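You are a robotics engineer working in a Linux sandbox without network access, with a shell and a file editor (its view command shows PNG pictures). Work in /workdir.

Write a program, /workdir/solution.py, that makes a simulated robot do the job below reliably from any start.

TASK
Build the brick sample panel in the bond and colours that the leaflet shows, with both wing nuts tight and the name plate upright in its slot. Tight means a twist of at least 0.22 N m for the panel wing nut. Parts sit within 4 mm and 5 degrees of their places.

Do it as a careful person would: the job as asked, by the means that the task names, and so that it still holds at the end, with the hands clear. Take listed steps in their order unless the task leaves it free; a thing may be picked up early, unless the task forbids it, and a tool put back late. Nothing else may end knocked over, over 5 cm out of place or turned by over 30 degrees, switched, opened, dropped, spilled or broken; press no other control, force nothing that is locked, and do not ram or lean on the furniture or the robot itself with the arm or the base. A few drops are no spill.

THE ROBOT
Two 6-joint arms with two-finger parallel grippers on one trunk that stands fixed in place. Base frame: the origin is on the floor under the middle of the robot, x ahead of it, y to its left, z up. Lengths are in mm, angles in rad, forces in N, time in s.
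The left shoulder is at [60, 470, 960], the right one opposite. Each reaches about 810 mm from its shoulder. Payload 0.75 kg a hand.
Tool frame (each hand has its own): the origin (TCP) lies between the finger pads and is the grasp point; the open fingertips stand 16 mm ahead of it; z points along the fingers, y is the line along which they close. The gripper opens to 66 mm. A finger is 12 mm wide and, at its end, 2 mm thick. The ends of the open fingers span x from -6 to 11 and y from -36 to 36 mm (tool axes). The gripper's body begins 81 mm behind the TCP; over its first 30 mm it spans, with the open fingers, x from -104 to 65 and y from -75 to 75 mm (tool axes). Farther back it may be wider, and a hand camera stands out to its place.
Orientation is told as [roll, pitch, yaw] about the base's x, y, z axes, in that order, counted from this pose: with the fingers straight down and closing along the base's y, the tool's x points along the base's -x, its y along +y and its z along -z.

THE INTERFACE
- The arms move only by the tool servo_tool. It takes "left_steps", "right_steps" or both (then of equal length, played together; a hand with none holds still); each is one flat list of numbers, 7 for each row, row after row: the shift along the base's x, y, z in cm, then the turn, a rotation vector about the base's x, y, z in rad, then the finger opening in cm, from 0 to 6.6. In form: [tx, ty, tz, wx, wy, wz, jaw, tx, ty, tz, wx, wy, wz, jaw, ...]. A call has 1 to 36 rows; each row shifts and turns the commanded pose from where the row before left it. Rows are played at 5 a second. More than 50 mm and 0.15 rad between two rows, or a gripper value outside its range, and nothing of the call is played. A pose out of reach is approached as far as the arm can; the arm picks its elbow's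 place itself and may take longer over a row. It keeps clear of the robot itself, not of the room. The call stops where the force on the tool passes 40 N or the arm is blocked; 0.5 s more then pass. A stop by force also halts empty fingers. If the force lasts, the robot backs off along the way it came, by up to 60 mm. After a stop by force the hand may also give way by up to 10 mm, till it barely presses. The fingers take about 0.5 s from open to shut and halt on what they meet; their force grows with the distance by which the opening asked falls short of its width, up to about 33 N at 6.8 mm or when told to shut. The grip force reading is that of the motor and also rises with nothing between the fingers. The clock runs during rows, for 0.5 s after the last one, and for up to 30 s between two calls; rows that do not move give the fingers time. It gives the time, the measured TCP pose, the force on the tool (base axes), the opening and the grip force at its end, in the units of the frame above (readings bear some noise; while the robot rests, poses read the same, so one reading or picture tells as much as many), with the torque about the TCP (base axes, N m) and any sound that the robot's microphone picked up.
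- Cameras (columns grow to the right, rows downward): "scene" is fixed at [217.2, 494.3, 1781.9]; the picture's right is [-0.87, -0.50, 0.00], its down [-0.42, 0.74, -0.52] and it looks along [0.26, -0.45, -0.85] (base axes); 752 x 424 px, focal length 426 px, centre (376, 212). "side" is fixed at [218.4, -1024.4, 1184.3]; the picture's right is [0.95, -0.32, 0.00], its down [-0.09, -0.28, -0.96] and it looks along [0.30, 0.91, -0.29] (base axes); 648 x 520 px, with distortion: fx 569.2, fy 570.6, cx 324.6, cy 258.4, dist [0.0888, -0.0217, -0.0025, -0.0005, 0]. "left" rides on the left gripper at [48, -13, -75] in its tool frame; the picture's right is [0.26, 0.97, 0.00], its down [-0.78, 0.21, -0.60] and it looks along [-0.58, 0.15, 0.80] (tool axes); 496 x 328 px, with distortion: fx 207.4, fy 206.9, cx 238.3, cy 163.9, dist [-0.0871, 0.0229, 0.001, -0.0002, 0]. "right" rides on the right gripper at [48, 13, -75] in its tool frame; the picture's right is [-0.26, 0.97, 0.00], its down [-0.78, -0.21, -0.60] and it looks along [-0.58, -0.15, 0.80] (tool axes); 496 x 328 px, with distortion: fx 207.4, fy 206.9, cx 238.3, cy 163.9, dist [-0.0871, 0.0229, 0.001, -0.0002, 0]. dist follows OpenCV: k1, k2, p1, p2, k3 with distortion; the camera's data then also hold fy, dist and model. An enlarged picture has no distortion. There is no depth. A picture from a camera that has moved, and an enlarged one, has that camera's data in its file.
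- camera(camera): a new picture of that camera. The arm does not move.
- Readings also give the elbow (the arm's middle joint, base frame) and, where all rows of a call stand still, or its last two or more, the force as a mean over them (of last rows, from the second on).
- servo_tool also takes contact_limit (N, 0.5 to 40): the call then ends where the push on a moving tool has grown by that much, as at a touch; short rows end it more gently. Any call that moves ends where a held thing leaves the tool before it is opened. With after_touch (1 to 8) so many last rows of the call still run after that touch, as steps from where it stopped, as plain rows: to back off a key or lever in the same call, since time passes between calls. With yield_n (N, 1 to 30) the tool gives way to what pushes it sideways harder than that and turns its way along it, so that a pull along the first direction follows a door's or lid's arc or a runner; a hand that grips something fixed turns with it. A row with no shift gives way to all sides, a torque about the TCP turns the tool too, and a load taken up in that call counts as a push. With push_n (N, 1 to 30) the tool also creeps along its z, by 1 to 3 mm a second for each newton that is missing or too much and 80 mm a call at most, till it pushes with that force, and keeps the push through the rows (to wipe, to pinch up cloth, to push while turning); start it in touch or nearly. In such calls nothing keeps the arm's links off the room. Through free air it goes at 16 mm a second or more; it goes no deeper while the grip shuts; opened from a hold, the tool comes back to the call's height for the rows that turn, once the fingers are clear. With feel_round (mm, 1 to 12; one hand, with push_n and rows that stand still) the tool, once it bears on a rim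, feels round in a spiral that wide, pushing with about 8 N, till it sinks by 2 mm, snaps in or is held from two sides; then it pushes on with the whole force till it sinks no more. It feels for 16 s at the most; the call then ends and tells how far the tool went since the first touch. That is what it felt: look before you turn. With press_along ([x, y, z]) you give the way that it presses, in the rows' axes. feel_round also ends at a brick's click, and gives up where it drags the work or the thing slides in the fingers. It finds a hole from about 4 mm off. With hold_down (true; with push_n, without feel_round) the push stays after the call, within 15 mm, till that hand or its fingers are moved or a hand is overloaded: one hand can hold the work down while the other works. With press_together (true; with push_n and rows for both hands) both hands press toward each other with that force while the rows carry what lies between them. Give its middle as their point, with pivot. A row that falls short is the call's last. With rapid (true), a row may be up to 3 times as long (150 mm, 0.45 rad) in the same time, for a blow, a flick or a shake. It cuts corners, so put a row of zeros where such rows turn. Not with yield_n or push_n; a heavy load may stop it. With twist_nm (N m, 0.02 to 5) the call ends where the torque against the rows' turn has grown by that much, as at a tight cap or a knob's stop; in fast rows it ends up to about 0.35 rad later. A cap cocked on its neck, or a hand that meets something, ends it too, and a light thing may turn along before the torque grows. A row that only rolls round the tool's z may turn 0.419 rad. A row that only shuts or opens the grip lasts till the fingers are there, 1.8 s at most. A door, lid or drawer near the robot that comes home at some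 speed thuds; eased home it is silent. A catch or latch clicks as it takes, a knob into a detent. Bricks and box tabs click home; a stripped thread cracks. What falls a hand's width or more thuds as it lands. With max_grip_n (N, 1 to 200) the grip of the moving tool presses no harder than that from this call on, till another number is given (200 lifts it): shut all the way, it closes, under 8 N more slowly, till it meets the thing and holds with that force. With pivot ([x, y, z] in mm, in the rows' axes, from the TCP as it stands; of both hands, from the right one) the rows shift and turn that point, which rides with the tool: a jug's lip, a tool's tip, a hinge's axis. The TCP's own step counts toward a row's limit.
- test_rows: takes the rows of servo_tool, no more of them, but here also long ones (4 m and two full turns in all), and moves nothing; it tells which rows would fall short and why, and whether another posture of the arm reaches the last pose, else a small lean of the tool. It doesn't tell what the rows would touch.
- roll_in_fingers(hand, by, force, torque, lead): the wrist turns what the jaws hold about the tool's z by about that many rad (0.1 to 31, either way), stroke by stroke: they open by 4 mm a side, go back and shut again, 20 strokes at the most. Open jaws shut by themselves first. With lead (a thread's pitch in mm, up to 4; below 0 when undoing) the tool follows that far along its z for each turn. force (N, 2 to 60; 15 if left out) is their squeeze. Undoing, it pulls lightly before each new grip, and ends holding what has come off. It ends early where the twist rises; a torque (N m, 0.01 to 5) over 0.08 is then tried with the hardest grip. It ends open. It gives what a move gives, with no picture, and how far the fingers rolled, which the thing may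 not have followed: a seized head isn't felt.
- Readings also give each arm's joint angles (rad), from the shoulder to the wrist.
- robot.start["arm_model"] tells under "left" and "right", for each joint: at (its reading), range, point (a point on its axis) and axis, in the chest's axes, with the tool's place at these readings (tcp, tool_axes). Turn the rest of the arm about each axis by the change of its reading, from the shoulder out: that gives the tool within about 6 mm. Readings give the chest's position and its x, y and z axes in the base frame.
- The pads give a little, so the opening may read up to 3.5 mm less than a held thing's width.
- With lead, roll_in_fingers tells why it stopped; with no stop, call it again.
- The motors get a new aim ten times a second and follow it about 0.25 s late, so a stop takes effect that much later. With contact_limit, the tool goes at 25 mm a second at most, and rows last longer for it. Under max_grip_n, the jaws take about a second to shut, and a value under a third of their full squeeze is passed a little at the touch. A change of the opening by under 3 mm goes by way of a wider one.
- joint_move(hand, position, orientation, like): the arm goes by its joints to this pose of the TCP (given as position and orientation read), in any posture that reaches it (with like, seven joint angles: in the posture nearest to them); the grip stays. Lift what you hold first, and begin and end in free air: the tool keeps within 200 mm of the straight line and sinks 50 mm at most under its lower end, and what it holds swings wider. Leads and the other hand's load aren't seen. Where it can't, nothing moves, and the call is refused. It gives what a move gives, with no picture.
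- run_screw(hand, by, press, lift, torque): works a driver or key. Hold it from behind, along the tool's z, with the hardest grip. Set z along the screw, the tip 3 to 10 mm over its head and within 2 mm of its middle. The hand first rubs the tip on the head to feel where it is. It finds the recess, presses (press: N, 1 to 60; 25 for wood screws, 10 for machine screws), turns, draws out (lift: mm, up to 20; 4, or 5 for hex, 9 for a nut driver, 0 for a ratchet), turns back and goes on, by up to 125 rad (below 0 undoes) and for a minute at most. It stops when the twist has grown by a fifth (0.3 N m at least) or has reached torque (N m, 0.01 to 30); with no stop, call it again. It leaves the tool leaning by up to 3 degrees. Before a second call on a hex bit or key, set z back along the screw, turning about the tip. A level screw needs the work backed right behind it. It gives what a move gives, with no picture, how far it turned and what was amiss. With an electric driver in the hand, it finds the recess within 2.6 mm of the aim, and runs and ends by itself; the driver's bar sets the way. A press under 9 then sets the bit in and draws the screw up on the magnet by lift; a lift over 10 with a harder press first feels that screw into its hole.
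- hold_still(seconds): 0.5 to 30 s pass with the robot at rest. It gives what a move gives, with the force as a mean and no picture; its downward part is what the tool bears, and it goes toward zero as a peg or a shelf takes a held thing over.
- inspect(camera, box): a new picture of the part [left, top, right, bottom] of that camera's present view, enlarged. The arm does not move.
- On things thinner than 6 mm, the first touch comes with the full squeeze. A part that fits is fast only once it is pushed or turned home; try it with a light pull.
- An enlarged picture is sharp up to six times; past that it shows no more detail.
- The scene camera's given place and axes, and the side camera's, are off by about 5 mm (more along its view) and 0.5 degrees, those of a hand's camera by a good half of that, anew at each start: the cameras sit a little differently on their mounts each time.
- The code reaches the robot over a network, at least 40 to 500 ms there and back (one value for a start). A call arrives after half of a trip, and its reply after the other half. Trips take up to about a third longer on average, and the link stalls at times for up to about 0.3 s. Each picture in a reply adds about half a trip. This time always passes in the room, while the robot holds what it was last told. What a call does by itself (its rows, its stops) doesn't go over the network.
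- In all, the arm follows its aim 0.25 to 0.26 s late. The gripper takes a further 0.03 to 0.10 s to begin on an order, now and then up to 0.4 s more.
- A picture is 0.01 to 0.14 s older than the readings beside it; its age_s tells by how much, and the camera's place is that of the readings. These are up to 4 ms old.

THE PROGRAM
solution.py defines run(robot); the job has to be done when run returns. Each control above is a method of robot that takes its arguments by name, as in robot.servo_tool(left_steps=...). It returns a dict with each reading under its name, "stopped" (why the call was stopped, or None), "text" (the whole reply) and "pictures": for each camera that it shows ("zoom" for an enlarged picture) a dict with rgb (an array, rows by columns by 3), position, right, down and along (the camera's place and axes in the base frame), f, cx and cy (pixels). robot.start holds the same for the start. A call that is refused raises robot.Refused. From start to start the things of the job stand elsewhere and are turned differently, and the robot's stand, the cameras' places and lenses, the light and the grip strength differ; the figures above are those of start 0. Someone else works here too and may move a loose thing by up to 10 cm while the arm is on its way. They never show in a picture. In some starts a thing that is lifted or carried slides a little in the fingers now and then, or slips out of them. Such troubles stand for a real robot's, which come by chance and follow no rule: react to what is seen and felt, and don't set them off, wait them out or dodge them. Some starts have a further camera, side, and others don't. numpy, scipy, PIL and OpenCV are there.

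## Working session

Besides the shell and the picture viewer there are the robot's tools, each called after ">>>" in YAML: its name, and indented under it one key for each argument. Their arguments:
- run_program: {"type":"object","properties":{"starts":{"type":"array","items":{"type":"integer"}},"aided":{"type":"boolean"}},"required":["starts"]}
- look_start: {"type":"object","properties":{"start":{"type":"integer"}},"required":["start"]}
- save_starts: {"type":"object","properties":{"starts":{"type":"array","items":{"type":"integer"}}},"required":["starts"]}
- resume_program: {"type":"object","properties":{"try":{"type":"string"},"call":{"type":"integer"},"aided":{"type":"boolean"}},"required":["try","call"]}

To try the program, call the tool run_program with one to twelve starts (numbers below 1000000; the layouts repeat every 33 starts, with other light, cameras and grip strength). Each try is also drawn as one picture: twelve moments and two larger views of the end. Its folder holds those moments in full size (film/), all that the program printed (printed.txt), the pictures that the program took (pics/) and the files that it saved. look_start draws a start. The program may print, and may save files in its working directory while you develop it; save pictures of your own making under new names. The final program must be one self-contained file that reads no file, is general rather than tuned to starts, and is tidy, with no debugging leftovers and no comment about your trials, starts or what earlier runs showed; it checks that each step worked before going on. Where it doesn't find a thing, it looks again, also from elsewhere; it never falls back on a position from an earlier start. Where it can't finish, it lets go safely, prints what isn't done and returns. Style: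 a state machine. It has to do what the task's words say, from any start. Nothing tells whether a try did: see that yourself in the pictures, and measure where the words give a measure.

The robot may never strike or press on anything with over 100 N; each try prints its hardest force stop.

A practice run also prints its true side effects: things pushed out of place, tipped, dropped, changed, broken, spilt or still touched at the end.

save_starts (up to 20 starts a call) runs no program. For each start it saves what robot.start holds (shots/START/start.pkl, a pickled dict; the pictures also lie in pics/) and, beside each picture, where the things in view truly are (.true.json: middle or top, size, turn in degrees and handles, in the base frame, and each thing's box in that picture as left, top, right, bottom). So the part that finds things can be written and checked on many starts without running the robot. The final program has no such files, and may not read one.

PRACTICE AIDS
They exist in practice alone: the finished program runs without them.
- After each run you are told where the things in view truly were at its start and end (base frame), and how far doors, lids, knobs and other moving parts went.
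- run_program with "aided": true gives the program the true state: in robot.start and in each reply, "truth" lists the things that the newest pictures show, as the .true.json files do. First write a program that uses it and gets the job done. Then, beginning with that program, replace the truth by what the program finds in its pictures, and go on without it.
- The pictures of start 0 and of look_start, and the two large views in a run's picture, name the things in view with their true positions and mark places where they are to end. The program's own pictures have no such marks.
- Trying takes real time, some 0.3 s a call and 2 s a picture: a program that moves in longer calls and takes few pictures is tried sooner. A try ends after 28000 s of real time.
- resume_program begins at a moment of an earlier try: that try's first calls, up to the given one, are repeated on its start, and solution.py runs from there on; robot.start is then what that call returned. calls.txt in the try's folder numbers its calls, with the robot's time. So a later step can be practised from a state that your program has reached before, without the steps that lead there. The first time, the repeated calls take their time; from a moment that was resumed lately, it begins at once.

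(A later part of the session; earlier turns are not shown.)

```bash
cd /workdir; cat src/65_handling*
```

```text
# Picking things up, putting them down and passing them on. A grip is the tool's pose in the thing's frame.
LIFT,BERTH=70.,11.
MASS={'full':0.42,'half':0.21,'rail':0.25,'plate':0.03,'nut':0.03}
FLAT={0:0,90*DEG:90*DEG}
SETTLES={'full':FLAT,'half':FLAT,'plate':FLAT,'rail':{0:0,70*DEG:0},'nut':{0:0,-18*DEG:0,NUT_FALLEN:NUT_FALLEN}}
def top_grip(height,depth,tilt,camera_side,along=0.):
    """A grip that closes across a thing from above, tilted along it."""
    return tool_with(rx(tilt)@rz(-camera_side*np.pi/2)@DOWN,FINGERTIP,np.array([0,along,height-depth]))
def flat_grips(thing):
    """Grips across the height of a slip or plate that lies flat, beside its middle to leave room for the other hand."""
    below=inverse(on_table(thing.kind,ry(np.pi/2)))@place(0,0,TABLE_Z); thick=2*thing.shape.high[0]; along=25 if thing.kind=='plate' else 16
    return [below@top_grip(thick,min(thick+1-5.4*np.sin(tilt),15),-side*tilt,camera_side,side*along)
        for tilt in np.array([20,10,30,0,40])*DEG for side in (1,-1) for camera_side in (1,-1)]
def closing_axis(grip): return int(np.argmax(np.abs(grip[:3,1])*[2,1,1]))
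def width_in(thing,grip): return (thing.shape.high-thing.shape.low)[closing_axis(grip)]
def skew_of(grip): return np.arccos(min(1,abs(grip[closing_axis(grip),1])))
def pad_cover(thing,grip):
    """The least and the greatest y, in the tool's frame, of what lies of a thing between the pads."""
    grid=np.meshgrid(*(np.linspace(a,b,int((b-a)/1.5)+2) for a,b in zip(thing.shape.low,thing.shape.high)),sparse=True)
    x,y,z=(sum(row[axis]*grid[axis] for axis in range(3))+row[3] for row in inverse(grip)[:3])
    covered=y[(z<TIP_Z+2)&(np.abs(x-FINGERTIP[0])<7.4+0.17*(TIP_Z-z))]
    return (covered.min(),covered.max()) if len(covered) else (0.,0.)
def jaw_for(thing,grip):
    if skew_of(grip)<4*DEG: return min(OPEN,width_in(thing,grip)+14)
    return min(OPEN,2*np.abs(pad_cover(thing,grip)).max()+8)
def pad_doubt(grip,shift,turn):
    """The doubt of a held thing that may have slid along the pads and turned on them by so much."""
    across=np.arange(3)==closing_axis(grip)
    return doubt_of(np.where(across,0.3,shift),np.where(across,turn,0.7))
def shut_on(hand,thing,grip):
    """Shuts the fingers on a thing, which rides with the hand from now on; the pads square it up as far as friction lets them."""
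    hand.grip(0); dbg.state(hand,'shut')
    width,skew=width_in(thing,grip),skew_of(grip)
    if not 0.85*width-2<hand.gap<(width+20*np.sin(skew))/np.cos(skew)+2.5: raise Trouble(f'the {thing.kind} is not between the fingers')
    local=inverse(hand.pose)@thing.pose; normal=local[:3,closing_axis(grip)]*np.sign(local[1,closing_axis(grip)])
    turn=unit(np.cross(normal,EY))*np.arccos(min(1,normal[1])); poses=[]
    far_edge=apply(local,thing.shape.high*[1,0,1]+apply(grip,FINGERTIP)*EY)
    for part in np.linspace(1,0,1 if skew<4*DEG or width<5 else 2+int(skew/(8*DEG))):
        held=turned(local,rotation(part*turn),far_edge)
        poses.append(shifted(held,-np.mean(pad_cover(thing,inverse(held)))*EY))
    thing.put(hand.pose@poses[0],pad_doubt(grip,1.2+10*skew,1.2),hand); hand.load=MASS[family(thing.kind)]
    return poses
def let_go(hand,pose,doubt,parent=None):
    hand.held.put(pose,doubt,parent); hand.load=0.
def room_to_pick(hand,thing,pose,grip,lift=LIFT):
    T=pose@grip; return hand.room_at([T,back(T,30),back(T,60),shifted(T,lift*EZ)],jaw_for(thing,grip),[thing],berth=BERTH)
def rated_grips(hand,thing,pose,grips):
    """Those of the grips in which a thing can be picked up from a pose, with their costs; the best first."""
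    rooms=[room_to_pick(hand,thing,pose,grip) for grip in grips]
    return sorted([(0.5*rank-min(room,2),grip) for rank,(room,grip) in enumerate(zip(rooms,grips)) if room>-4],key=lambda rated:rated[0])
def skew_grip(hand,thing):
    """For a thing that is too far or too hemmed in for a square grip: the least skew one that hooks its far top edge, or None."""
    high,mass=thing.shape.high,MASS[family(thing.kind)]; aside=min(high[1]-6,15/mass)
    def grip_of(v,camera_side):
        tilt,tip,twist,along=v; R=rz(twist)@ry(-tip)@top_grip(0,0,tilt,camera_side)[:3,:3]
        grip=tool_with(R,FINGERTIP-(8+max(0,high[2]/8-10*tip))*EZ,high*[1,0,1]+along*EY)
        return grip@frame(p=np.mean(pad_cover(thing,grip))*EY)
    def cost(v,camera_side):
        grip=grip_of(v,camera_side); T=thing.pose@grip; beyond=norm(back(T,WRIST_TO_TCP)[:3,3]-shoulder(hand.side))-592
        room=hand.room_at([T,back(T,35)],jaw_for(thing,grip),[thing],0.3,BERTH) if beyond<8 else -np.inf
        return 0.1*np.arccos(abs(grip[0,1]))/DEG+0.05*mass*abs(v[3])+0.1*abs(v[0])+0.2*max(0,beyond)-np.clip(room,-30,4)
    limits=[(-1.1,1.1),(0,0.95),np.array([-1,1])*min(0.5,26/high[1]),(-aside,aside)]
    found=[(differential_evolution(cost,limits,(side,),maxiter=22,popsize=9,seed=1,polish=False),side) for side in (1,-1)]
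    best,side=min(found,key=lambda result:result[0].fun); dbg.say('skew',best.x*[57,57,57,1],side,best.fun)
    return grip_of(best.x,side) if best.fun<8 else None
def pick(hand,thing,grip,way_out=()):
    """Picks a thing up; way_out holds shifts that first free it from where it sits."""
    world=hand.world
    def target(distance=0): return back(thing.pose@grip,distance)
    make_room(hand,[target(),target(80)]); dbg.say('pick',thing.kind,hand.name,thing.pose[:3,3],'z',grip[:3,2],'skew',skew_of(grip)/DEG)
    hand.travel(target(60),jaw_for(thing,grip)); confirm(hand,thing); dbg.true(thing,'seen')
    hand.move(target(30),step=25); world.look(hand.name); hand.settle(target(30),tolerance=1.2)
    hand.move(target(),step=15); hand.settle(target(),tolerance=1.5,tries=1); dbg.say('miss',difference(target(),hand.pose)[:3])
    poses=shut_on(hand,thing,grip)
    if way_out: hand.move(*(shifted(hand.pose,shift) for shift in way_out),step=5,touch=True); dbg.state(hand,'out')
    for _ in range(3):
        why=hand.move(lifted(hand) if skew_of(grip)<25*DEG else back(hand.pose,60),step=20,touch=len(poses)>1)
        if not why: break
    else: raise Trouble(why)
    if len(poses)>1:
        views={hand.name:world.picture(hand.name),'scene':world.picture('scene',middle_of(thing),2*thing.shape.high[1]+80)}
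        world.locate(thing,[hand.pose@pose for pose in poses],doubt_of((2,2,4),4),views); dbg.true(thing,'skew held'); dbg.say('skew',skew_of(inverse(thing.local))/DEG,thing.match)
def lifted(hand):
    """The tool's pose straight above, or a little nearer where the arm would be stretched too far."""
    toward=unit((shoulder(hand.side)-hand.pose[:3,3])*[1,1,0])
    poses=[shifted(hand.pose,LIFT*EZ+nearer*toward) for nearer in range(0,30,3)]
    return next((T for T in poses if (q:=hand.joints_for(T)) is not None and hand.allows(q,JOINT_MARGIN/2)),poses[-1])
def confirm(hand,thing):
    """Makes sure, from the hand that hovers over it and if need be from the scene camera, that a thing still is where it was.
    A thing that a survey has found again at the same place is believed."""
    world,was=hand.world,middle_of(thing); view=world.picture(hand.name); reach=dict(full=100,half=60,plate=30,nut=12,rail=0)[family(thing.kind)]
    world.locate(thing,likenesses(thing.kind,thing.pose,reach),lying(1.5,0.7,thing.pose),{hand.name:view})
    if resize(world,hand.name,view,thing) or norm(middle_of(thing)-was)>25: raise Trouble(f'the {thing.kind} is not as it was seen')
    hue=hue_of(view,hand.camera.pose,world.scene(),world.things.index(thing)); dbg.say('confirm',thing.match,hue)
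    if thing.match>(0.15 if hue in (None,hue_due(thing.kind)) else 0.3): return
    world.look('scene',middle_of(thing),2*thing.shape.high[1]+80); dbg.say('second look',thing.match)
    if (thing.match or 0)<0.33 and not any(norm(was-spot)<12 for spot in world.missed):
        world.things.remove(thing); world.missed.append(was)
        raise Trouble(f'the {thing.kind} is not where it was')
def room_for(planes,thing,pose):
    """The room between a thing in this pose and the solids with these planes."""
    balls=thing.shape.balls; outside=(planes[:,:,:3]@apply(pose,balls[:,:3]).T+planes[:,:,3:]).max(1)
    return (outside-balls[:,3]).min()
def settled(thing,pose):
    """Where a thing comes to rest that is let go on the table in this pose; SETTLES gives its tilts before and after."""
    tilts=SETTLES[family(thing.kind)]; tilt=max(tilts,key=lambda tilt:ry(tilt)[2]@pose[2,:3])
    return on_table(thing.kind,rz(yaw_of(pose) if tilts[tilt] else wrap(yaw_of(pose),np.pi))@ry(tilts[tilt]),apply(pose,thing.shape.middle))
def free_spots(hand,thing,grip):
    """Poses in which a thing in this grip can be let go on the table, clear of all others: first upright and between the arms."""
    world=hand.world; planes=world.obstacles([thing,world.table]); edge=apply(world.table.pose,world.table.shape.low)[0]
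    balls,jaw=hand.body.shape.balls,jaw_for(thing,grip)
    for tilt,turn,yaw in itertools.product(SETTLES[family(thing.kind)],(0,0.5,-0.5,1,-1,1.5,-1.5),(0,np.pi)):
        rest=on_table(thing.kind,rz(yaw+turn)@ry(tilt))
        if (apply(rest@grip,balls[:,:3])[:,2]-balls[:,3]).min()<TABLE_Z-2: continue
        places=itertools.product(edge+np.arange(20+apply(rest,thing.shape.corners)[:,0].max(),270,10),range(-400,401,40))
        for x,y in sorted(places,key=lambda at:np.hypot(at[0]-400,at[1])):
            spot=shifted(rest,(x,y,0)); T=spot@grip
            if room_for(planes,thing,spot)>14 and hand.room_at([T,back(T,50),shifted(T,40*EZ)],jaw,[thing],berth=BERTH)>-2: yield spot
def spot_for(hand,thing,grip,suits=lambda pose:True):
    """One of the first free spots, from which the thing comes to rest in a pose that suits; None if there is none."""
    return next((spot for spot in itertools.islice(free_spots(hand,thing,grip),50) if suits(settled(thing,spot))),None)
def put_down(hand,spot=None):
    """Puts the held thing down on this spot, or on any free one."""
    world,thing=hand.world,hand.held
    if spot is None: spot=spot_for(hand,thing,inverse(thing.local))
    if spot is None: raise Trouble(f'there is no place to put the {thing.kind} down')
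    def at(height): return shifted(spot,height*EZ)@inverse(thing.local)
    make_room(hand,[at(0),at(80)]); hand.travel(at(25),step=25); thing.loosen(pad_doubt(inverse(thing.local),2,2))
    world.look(hand.name); world.look('scene',spot[:3,3],1.2*thing.shape.high[1]*2+100); dbg.true(thing,'to put')
    hand.settle(at(12),tolerance=1.5,tries=2); hand.move(at(2),at(-2.5),step=6,touch=True)
    jaw,rest=jaw_for(thing,inverse(thing.local)),settled(thing,thing.pose); let_go(hand,rest,lying(2,1,rest))
    hand.grip(jaw); hand.move(back(hand.pose,50),step=20,touch=True); world.look(hand.name); dbg.true(thing,'put')
def fetch(hand,things,grips,any_grips):
    """Gets one of the things into a hand in one of the grips. If none lies right for that, one is first set down where it does."""
    def suits(pose): return rated_grips(hand,thing,pose,grips)
    for tries_left in (3,2,1,0):
        ways=[(*rated,thing) for thing in things for rated in rated_grips(hand,thing,thing.pose,grips)]
        if ways:
            _,grip,thing=min(ways,key=lambda way:way[0])
            pick(hand,thing,grip)
            return thing
        if tries_left:
            giver,thing,grip=way_to_bring(hand,things,grips,any_grips); pick(giver,thing,grip)
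            put_down(giver,spot_for(giver,thing,inverse(thing.local),suits))
            if giver is not hand: giver.travel(home(giver))
    raise Trouble(f'no {things[0].kind} comes within reach of the {hand.name} hand')
def way_to_bring(taker,things,grips,any_grips):
    """A hand, one of the things and a grip with which it can be brought to a free spot, best to one from which the taker gets it."""
    pairs=sorted(itertools.product((taker,taker.other),things),key=lambda pair:norm(pair[1].pose[:3,3]-shoulder(pair[0].side))); ways=[]
    for hand,thing in pairs:
        for _,grip in rated_grips(hand,thing,thing.pose,any_grips(hand))[:12]:
            if spot_for(hand,thing,grip,functools.partial(rated_grips,taker,thing,grips=grips)) is not None: return hand,thing,grip
            ways.append((hand,thing,grip))
    for way in ways:
        if spot_for(*way) is not None: return way
    for hand,thing in pairs[:2]:
        grip=skew_grip(hand,thing) if stands(thing.pose) else None
        if grip is not None: return hand,thing,grip
    raise Trouble(f'no {things[0].kind} can be reached')
def way_to_draw(giver,thing,grips):
    """The shifts, sideways if need be and toward the robot, after which the giver can pick a thing up in one of the grips."""
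    planes=giver.world.obstacles([thing,giver.world.table]); least=min(5,room_for(planes,thing,thing.pose)-1)
    R,asides=(thing.pose[:3,:3],[0]) if thing.kind=='rail' else (np.eye(3),[0,40,-40,80,-80,130,-130])
    for aside in asides:
        if any(room_for(planes,thing,shifted(thing.pose,y*EY))<least for y in np.linspace(0,aside,5)): continue
        for distance in range(30,171,15):
            if room_for(planes,thing,shifted(thing.pose,R@[-distance,aside,0]))<least: break
            if rated_grips(giver,thing,settled(thing,shifted(thing.pose,R@[20-distance,aside,0])),grips): return [aside*EY]*bool(aside)+[R@[-distance,aside,0]]
    return []
def draw_near(giver,thing,grips):
    """Draws a rail or a thing that lies flat over the table, by a fingertip on its middle, unless the giver can pick it up as it lies."""
    world,rail=giver.world,thing.kind=='rail'; top,press=(LIP+WEB,3) if rail else (2*thing.shape.high[0],9)
    shifts=[] if rated_grips(giver,thing,thing.pose,grips) else way_to_draw(giver,thing,grips)
    if not shifts: return
    def at(shift,x,z): return tool_with(pointing(0.7*azimuth_to(hand,middle_of(thing)),lean),[TIP_X1,0,TIP_Z],np.r_[middle_of(thing)[:2],TABLE_Z+top]+shift+[x,0,z])
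    for hand,lean in itertools.product((giver,giver.other),np.arange(25,51,5)*DEG):
        if hand.room_at([at(0,3,40),at(0,3,3),*(at(shift,-9,3) for shift in shifts),at(shifts[-1],0,40)],0,[thing],berth=BERTH)>3: break
    else: return
    make_room(hand,[at(0,3,40),at(shifts[-1],0,40)]); hand.travel(at(0,3,40),0); confirm(hand,thing); hand.settle(at(0,3,12),tolerance=1.5,tries=2); dbg.say('pick','DRAW',hand.name,np.array(shifts),lean/DEG)
    hand.move(at(0,3,-press),*(at(shift,-9,-press) for shift in shifts),at(shifts[-1],-6,0),step=12,touch=True); dbg.state(hand,'drawn'); hand.move(at(shifts[-1],0,40),step=15)
    corners=[thing.pose]+[settled(thing,shifted(thing.pose,shift-9*EX*(not rail))) for shift in shifts]
    poses=corners[-1:]+[pose for start,end in zip(corners,corners[1:]) for pose in between(end,start,5,1)]; thing.put(poses[0],lying(2,1,poses[0]))
    views={hand.name:world.picture(hand.name),'scene':world.picture('scene',middle_of(thing),max(200,2*thing.shape.high[1]))}
    world.locate(thing,poses,lying(3,2 if rail else 6,poses[0]),views); dbg.true(thing,'drawn')
def meeting(giver,thing,given,grips):
    """A pose between the arms in which the giver can show a thing, and one of the grips in which the other hand can take it there."""
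    taker=giver.other
    for x,z,lean in itertools.product((450,410,370),(850,900,950),(-15*DEG,0)):
        spot=frame(ry(lean),(x,0,z)); T=spot@given
        if giver.room_at([T,back(T,60)],jaw_for(thing,given),[thing])<10: continue
        shown=giver.filling(jaw_for(thing,given),True)(giver.joints_for(T))
        for grip in grips:
            T,jaw=spot@grip,jaw_for(thing,grip)+12
            if taker.room_at([T,back(T,110)],jaw,[thing])>10 and room_between(taker.filling(jaw)(taker.joints_for(T)),shown)>4: return spot,grip
    return None
def pass_on(giver,grips):
    """Gets what the giver holds into the other hand, in one of the grips."""
    way=meeting(giver,giver.held,inverse(giver.held.local),grips)
    if way is None: raise Trouble(f'the {giver.held.kind} cannot be passed on')
    dbg.say('meeting',way[0][:3,3],way[0][0,2],way[1][:3,2]); hand_over(giver,*way)
def pick_flat(hand,thing,grips):
    """Picks up a thing that lies flat, so that it can be turned up and passed on in one of the grips."""
    own=[grip for grip in flat_grips(thing) if meeting(hand,thing,grip,grips)]
    nearer=hand if middle_of(thing)[1]*hand.side>-40 else hand.other
    draw_near(nearer,thing,flat_grips(thing)); fetch(hand,[thing],own,lambda hand:flat_grips(thing))
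def hand_over(giver,spot,grip):
    """The giver shows what it holds at the pose spot, and the other hand takes it in this grip."""
    world,taker,thing=giver.world,giver.other,giver.held; given=inverse(thing.local)
    def target(distance=0): return back(thing.pose@grip,distance)
    jaw=jaw_for(thing,grip)+12; taker.travel(back(spot@grip,110),jaw); giver.travel(spot@given); taker.move(target(70)); thing.loosen(pad_doubt(given,2,1.5))
    world.look(giver.name); world.look(taker.name); world.look('scene',middle_of(thing),2*thing.shape.high[1]+60); dbg.true(thing,'shown')
    taker.move(target(35)); world.look(taker.name); taker.settle(target(35),tolerance=1.2)
    taker.move(target(),step=15); taker.settle(target(),tolerance=1.5,tries=2); dbg.say('miss',difference(target(),taker.pose)[:3]); world.look(giver.name)
    shut_on(taker,thing,grip); giver.load=0.; thing.loosen(doubt_of(0.5,1.2))
    giver.grip(min(OPEN,jaw_for(thing,given)+5)); giver.move(back(giver.pose,60),step=20); world.look(giver.name); world.look(taker.name); dbg.true(thing,'taken')
```

```bash
cd /workdir; cat src/70_slips* src/72_rails*
```

```text
# Laying a slip. The panel is too far away to set one down upright: it lands leaning, with its near lower edge
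# against the near lip, and the near finger then stands it up.
SLIP_DEPTH,SLIP_JAW,RAISING_JAW,HOVER,ENTRY=15.,34.,28.,66.,-6.
def leaning(seat,lean,x,y=0.,z=0.):
    """A slip's pose when it leans toward the robot and has its near lower edge at x, y, z from its seat."""
    return seat@frame(ry(-lean),(x,y,z))@frame(p=SLIP_THICK/2*EX)
def raising(seat,grip,lean,more):
    """Tool poses and openings with which the near fingertip stands a leaning slip up, while the tool leans more."""
    corner=np.array([TIP_X0 if grip[2,0]>0 else TIP_X1,0,TIP_Z]); _,y,z=apply(grip,corner); poses=[]
    parts=np.array([0,0.1,0.25,0.45,0.65,0.85,1]); jaws=np.interp(parts,[0,0.45],[SLIP_THICK+1,RAISING_JAW])
    for part,jaw in zip(parts,jaws):
        R=(leaning(seat,lean+more*part,0)@grip)[:3,:3]; height=z+(SLIP_HEIGHT-12-z)*part
        point=apply(leaning(seat,lean*(1-part)+2*DEG*part,-10.5),[-SLIP_THICK/2,y,height])
        poses.append(tool_with(R,corner-np.sign(grip[0,1])*jaw/2*EY,point))
    return poses,jaws
def way_to_lay(hand,seat,grip,least=0.):
    """The least lean at which a slip in this grip can be landed, the lean for coming in, and the tool's further lean."""
    def clear(lean,x,z): return hand.room_at([leaning(seat,lean,x,0,z)@grip],SLIP_THICK+4)>5
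    def comes_in(lean,high):
        hovers=[leaning(seat,high,ENTRY,y,HOVER+4)@grip for y in (-6,3)]
        return all(clear(lean+(high-lean)*part,ENTRY-1,HOVER*part) for part in (1,0.65,0.3)) and hand.room_at(hovers,SLIP_THICK+4,margin=0.3)>0
    def rises(lean,more):
        steps,_=raising(seat,grip,lean,more)
        return hand.room_at([steps[3],steps[-1],back(steps[-1],35)],SLIP_JAW)>4
    for lean in np.arange(12,49,2)*DEG:
        if lean>=least and clear(lean-DEG,ENTRY-1,0) and clear(lean,ENTRY-1,0) and clear(lean,-12,-2):
            high=next((lean+extra for extra in np.arange(0,25,2)*DEG if comes_in(lean,lean+extra)),None)
            more=next((more for more in np.arange(0,17,4)*DEG if rises(lean,more)),None)
            if high is not None and more is not None: return lean,high,more
    return None
def slip_grips(hand,tilts=range(0,71,10),along=0):
    return [top_grip(SLIP_HEIGHT,SLIP_DEPTH,-hand.side*tilt*DEG,-hand.side*camera_side,along*hand.side) for tilt in tilts for camera_side in (1,-1)]
def set_upright(world,slip):
    """One hand turns a fallen slip up, and the other takes it and stands it on the table."""
    giver=world.hands['left' if middle_of(slip)[1]>0 else 'right']; grips=slip_grips(giver.other,(30,20,40),16)
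    pick_flat(giver,slip,grips); pass_on(giver,grips); put_down(giver.other)
def grips_to_lay(hand,seat):
    """Grips in which a slip can be laid on its seat, the best first, and the least lean that they need."""
    rated=[]
    for number,grip in enumerate(slip_grips(hand,range(0,51,10))):
        way=way_to_lay(hand,seat,grip)
        if way: rated.append((np.dot(way,[1,0.2,0.2])+0.12*abs(grip[1,2])+4*DEG*(number%2),number,way[0],grip))
    return [grip for *_,grip in sorted(rated)],min([lean for _,_,lean,_ in rated],default=np.inf)
def course_floor(course): return CHANNEL_FLOOR+course*(SLIP_HEIGHT+WEB)

class SlipStep(Step):
    """A course is laid from the left; each slip is slid against the one before it, and the last comes down along its rod."""
    def __init__(self,world,course,number):
        kinds=COURSES[course]; lengths=[2*shape_of(kind).high[1] for kind in kinds]
        super().__init__(world,kinds[number],f'the {kinds[number]} slip {number+1} of course {course+1}')
        self.z,self.last=course_floor(course),number==len(kinds)-1; self.grip=self.way=None; self.least_lean=0.
        self.y,self.toward,self.aside=ROD_Y-4-sum(lengths[:number])-lengths[number]/2,1,4+2*number
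        if self.last: self.y,self.toward,self.aside=4-ROD_Y+lengths[number]/2,-1,-2
    def seat(self): return self.world.base.pose@place(0,self.y,self.z)
    def fetch(self):
        """Takes the hand that needs the least lean; it counts for a hand that the slip is on its side, and against it that it has failed."""
        things=self.stock(); options=[]
        for thing in things:
            if not stands(thing.pose): set_upright(self.world,thing)
        for hand in self.world.hands.values():
            grips,lean=grips_to_lay(hand,self.seat()); at_hand=any(thing.pose[1,3]*hand.side>0 for thing in things)
            failed=hand is self.hand and self.troubles>2
            options.append((lean+2*max(0,lean-26*DEG)-8*DEG*at_hand+10*DEG*failed,hand.side,hand,grips)); dbg.say(hand.name,'lean',lean/DEG)
        *_,self.hand,grips=min(options)
        if not grips: raise Trouble(f'the place of {self.name} cannot be reached')
        self.part=fetch(self.hand,things,grips,slip_grips)
    def plan(self):
        self.grip=inverse(self.part.local); self.way=way_to_lay(self.hand,self.seat(),self.grip,self.least_lean)
        if self.way is None: raise Trouble(f'the {self.kind} slip cannot be laid in this grip')
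        dbg.say('lean',np.array(self.way)/DEG)
    def at(self,x,y,z):
        """The tool's pose when the slip's near lower edge is at x, z from the seat and y beyond it."""
        return leaning(self.seat(),np.interp(z,[0,HOVER],self.way[:2]),x,self.toward*y,z)@inverse(self.part.local)
    def edge(self):
        """The x, y and z of both ends of the slip's near lower edge."""
        ends=[[-SLIP_THICK/2,y,0] for y in (self.part.shape.low[1],self.part.shape.high[1])]
        return apply(inverse(self.seat())@self.part.pose,ends).T
    def focus(self): return apply(self.seat(),[-15,0,40]),1.2*FULL
    def watch(self,poses):
        middle,end=self.focus()[0],self.part.shape.high[1]
        points=middle+[[0,y,z] for y in (-end,0,end) for z in (0,60)]
        watch(self.hand.other,points,middle+[-190,-170*self.hand.side,150],room_needed(self.hand,poses))
    def fit(self):
        hand=self.hand; self.plan(); self.watch([self.at(ENTRY,0,z) for z in (0,72,140)])
        hand.travel(self.at(ENTRY,-max(self.aside,3),HOVER+4)); self.part.loosen(pad_doubt(inverse(self.part.local),(2,4,2),1.5)); self.look(); dbg.true(self.part,'hover')
        self.plan(); self.enter(); hand.move(self.at(ENTRY,-self.aside,9),step=15,touch=True)
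        self.look(); dbg.true(self.part,'low'); dbg.say('edge',self.edge()); self.land(); self.stand_up()
    def enter(self):
        """Lowers the slip beside its neighbour; the last of a course has to find its gap."""
        hand=self.hand
        for attempt in range(4):
            hand.settle(self.at(ENTRY,-max(self.aside,1),HOVER),tolerance=1.2,tries=2)
            if not self.last: return
            hand.move(*(self.at(ENTRY,attempt-self.aside,z) for z in (HOVER-2,SLIP_HEIGHT-18)),step=9,touch=True)
            self.part.loosen(pad_doubt(inverse(self.part.local),1,1.5)); self.world.look(hand.other.name); dbg.say('gap',self.edge())
            if self.edge()[2].max()<SLIP_HEIGHT-7: return
        raise Trouble(f'the {self.kind} slip does not go into its gap')
    def land(self):
        """Sets the near lower edge down in the channel and draws it against the near lip; over the lip it is lifted again."""
        hand=self.hand; ahead,pull,depth,way_in=0,11,4,[self.at(ENTRY,3,7),self.at(ENTRY-1,2,-3)]
        for _ in range(7):
            why=hand.move(*way_in,self.at(ahead-pull,2,-depth),step=4,touch=True,landing=True)
            x,_,z=self.edge(); way_in=[]; dbg.say('landed',self.edge(),ahead,depth,pull)
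            if x.min()<-12.5 or x.min()<-11.5 and z.mean()>1.7:
                ahead,pull,depth=min(ahead-10.5-x.min(),5),11,4
                hand.move(self.at(x.mean(),-1,12),step=6,touch=True); hand.settle(self.at(ENTRY,-1,12),tolerance=1.5,tries=2)
                self.part.loosen(pad_doubt(inverse(self.part.local),1,1.5)); self.look(); way_in=[self.at(ENTRY+ahead/2,2,z) for z in (7,-3)]
            elif why or x.min()>-6.5 and hand.reading('force')[0]>20: break
            elif z.mean()>min(0.1+0.4*depth,3): depth,pull=depth+2,pull+0.8*(x.max()>-8)
            elif x.mean()>-9.2 or x.max()>-7.8: pull+=1.2
            else: return
        if x.min()<-12.5 or x.max()>-7 or z.mean()>3:
            self.least_lean=min(self.way[0]+7*DEG,30*DEG); hand.move(self.at(x.mean(),-1,20),step=8,touch=True)
            raise Trouble(f'the {self.kind} slip does not go into the channel')
    def stand_up(self):
        hand=self.hand; self.thuds=self.world.thuds; lean,_,more=self.way; steps,_=raising(self.seat(),inverse(self.part.local),lean,more)
        let_go(hand,self.seat(),doubt_of((2,1.5,1),(0.3,6,0.4)),self.world.base)
        here=hand.pose; ahead=shifted(here,2*here[:3,1]*np.sign(here[0,1]))
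        hand.trace([here,here,ahead,ahead],[0,24,24,24])
        hand.trace(steps[2:],[RAISING_JAW+1]*5)
        hand.move(back(hand.pose,35),step=15,jaw=SLIP_JAW)
    def sits(self,shift,turn):
        """The last slip of a course is held by its gap; the others must leave room for it."""
        return abs(shift[0])<2.5 and -3.5<shift[2]<1.8 and norm(turn)<3.5*DEG and (self.last or -1.8<shift[1]<3.5)
    def mend(self):
        """The far finger tips the slip back between the fingers, and it is lifted a little and landed anew."""
        hand,slip,seat,grip=self.hand,self.part,self.seat(),self.grip; along=self.misfit()[0][1]; lean,_,more=self.way
        behind=tool_with((leaning(seat,lean+more,0)@grip)[:3,:3],FINGERTIP+np.sign(grip[0,1])*21*EY,apply(slip.pose,[17,0,50]))
        held=leaning(seat,lean+4*DEG,-9.5,along); deep=back(held@grip,-7); self.watch([behind,back(behind,60)])
        hand.travel(back(behind,25),42,ignore=[slip]); hand.settle(back(behind,25),tolerance=1.5,tries=2); hand.move(behind,step=10)
        poses=between(behind,deep,4,1); hand.trace(poses,np.linspace(40,24,len(poses)))
        hand.move(held@grip,step=4,touch=True); hand.grip(0)
        if hand.gap<SLIP_THICK/2: self.forget()
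        slip.put(hand.pose@inverse(grip),doubt_of(1,1)); shut_on(hand,slip,grip)
        slip.loosen(pad_doubt(grip,2,1.5)); hand.move(self.at(ENTRY,-2,12)); self.look(); dbg.true(slip,'again'); self.land(); self.stand_up()
# Threading a rail. One hand lifts it from the table, the other takes it over from the front, with
# a level tool, sets one hole after the other on its rod and lets it down.
RAIL_HEIGHT=WEB+2*LIP
HOLES=np.array([[0,ROD_Y,LIP],[0,-ROD_Y,LIP]])
ROD_TIPS=np.array([[0,ROD_Y,ROD_TOP],[0,-ROD_Y,ROD_TOP]])
def rail_grips(hand,places):
    """Grips from above, at these distances from the middle toward the hand's side."""
    return [top_grip(RAIL_HEIGHT,RAIL_HEIGHT-1-5.4*np.sin(tilt),-hand.side*tilt,-hand.side*camera_side,along*hand.side)
        for along in places for tilt in np.array([30,40,45,20,10])*DEG for camera_side in (1,-1)]
def front_grip(hand,depth):
    return tool_with(pointing(-20*DEG*hand.side,np.pi/2,hand.side*np.pi/2),FINGERTIP,np.array([depth-RAIL_WIDTH/2,-2*hand.side,RAIL_HEIGHT/2]))
def over_rods(base,offsets):
    """A rail's pose when its left and right holes lie at these offsets from the rods' tips."""
    left,right=ROD_TIPS+offsets; y=unit(left-right)
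    return base.pose@tool_with(axes(EZ-y*y[2],y),HOLES[0],left)
def hole_offsets(base,rail): return apply(inverse(base.pose)@rail.pose,HOLES)-ROD_TIPS
def stirring(attempt):
    """Level shifts along a spiral out and back, wider at each attempt, that help a hole down the tip of its rod."""
    parts=np.linspace(0,1,19)[1:] if attempt else []
    return [(1.5+0.5*attempt)*np.sin(np.pi*part)*rz(6*np.pi*part+attempt)[0] for part in parts]
def swaying(attempt):
    """Shifts to both sides and back, wider at each attempt, that pass the second hole slowly over the tip of its rod."""
    parts=np.linspace(0,1,29)[1:] if attempt else []
    return [min(3.5+attempt,7)*np.sin(np.pi*(2*part+attempt))*EX for part in parts]
def thread(hand,seat,deep):
    """Puts the held rail on the rods, the far hole first, and lets it drop on its seat; deep tells of a grip over its whole width."""
    world,rail,watcher=hand.world,hand.held,hand.other; far=int(hand.side>0); tips=apply(world.base.pose,ROD_TIPS)
    def offsets(at_far,at_near): return np.outer(np.roll([at_far,at_near],far),EZ)
    def at(offsets): return over_rods(world.base,offsets)@inverse(held)
    def look(both):
        world.look(watcher.name,tips[far],130)
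        if both: world.look('scene',tips[1-far],150)
        dbg.say('holes',hole_offsets(world.base,rail))
    def feel(aim,shifts,both):
        hand.move(*(at(aim+shift) for shift in (0,*shifts)),step=4,turn=0.02,touch=True)
        rail.loosen(doubt_of(0.3,(1,0.4,0.2))); look(both)
        return hole_offsets(world.base,rail)
    held=rail.local; lowest=(inverse(world.base.pose)@seat())[2,3]+LIP-ROD_TOP+(40 if deep else 13)
    watch(watcher,tips,tips[far]+[-150,70*watcher.side,70],room_needed(hand,[hand.pose]+[shifted(at(offsets(10,24)),[x,0,0]) for x in (0,-60,-120)]))
    hand.travel(at(offsets(25,39))); rail.loosen(pad_doubt(inverse(held),1.5,1))
    for _ in range(2):
        look(True); held=rail.local; hand.settle(at(offsets(6,20)),apply(held,HOLES),0.8,3)
    aim=offsets(-7,9)
    for attempt in range(6):
        seen=feel(aim,stirring(attempt),False)[far]
        if seen[2]<-3.5: break
        aim-=seen*[0.5,0.5,0]+(aim[:,2].mean()>max(lowest,-12))*offsets(2,4)
    else: raise Trouble('the first hole of the rail does not go on its rod')
    aim=np.maximum(offsets(-12,-9),lowest)
    for attempt in range(6):
        seen=feel(aim,[np.outer(np.arange(2)!=far,shift) for shift in swaying(attempt)],True)
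        if seen[:,2].max()<-3.5: break
        aim[1-far,0]-=0.3*seen[1-far,0]; aim[:,2]=np.maximum(aim[:,2]-np.clip(4+seen[far,2]/3,-3,3),lowest-2)
    else: raise Trouble('the second hole of the rail does not go on its rod')
    hand.move(at(offsets(lowest,lowest)),step=12,touch=True); dbg.state(hand,'low'); dbg.true(rail)
    let_go(hand,seat(),doubt_of((1,1,3),(0.6,2,0.2)),world.base); hand.send([hand.aim]*4,np.linspace(18,52 if deep else 19,4))
    here=shifted(hand.pose,-10*deep*EZ); hand.move(back(here,28),back(here,50),step=7,touch=True)

class RailStep(Step):
    def __init__(self,world,course,slips):
        super().__init__(world,'rail',f'the rail on course {course+1}'); self.below=slips
        self.z,self.deep=course_floor(course)+SLIP_HEIGHT-LIP,course<len(COURSES)-1
    def seat(self): return self.world.base.pose@place(0,0,self.z)
    def focus(self): return self.seat()[:3,3],RAIL_LENGTH
    def fetch(self):
        self.hand=self.world.hands['right' if self.seat()[1,3]<0 else 'left']; giver=self.hand.other
        rail,grips=min(self.stock(),key=lambda rail:rail.pose[0,3]),rail_grips(giver,[40])
        for _ in range(2): draw_near(giver,rail,grips)
        self.part=fetch(giver,[rail],grips,lambda hand:rail_grips(hand,[0,25,50,70]))
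        hand_over(giver,place(480,20*self.hand.side,960),front_grip(self.hand,RAIL_WIDTH+2 if self.deep else 11))
    def fit(self): thread(self.hand,self.seat,self.deep)
```

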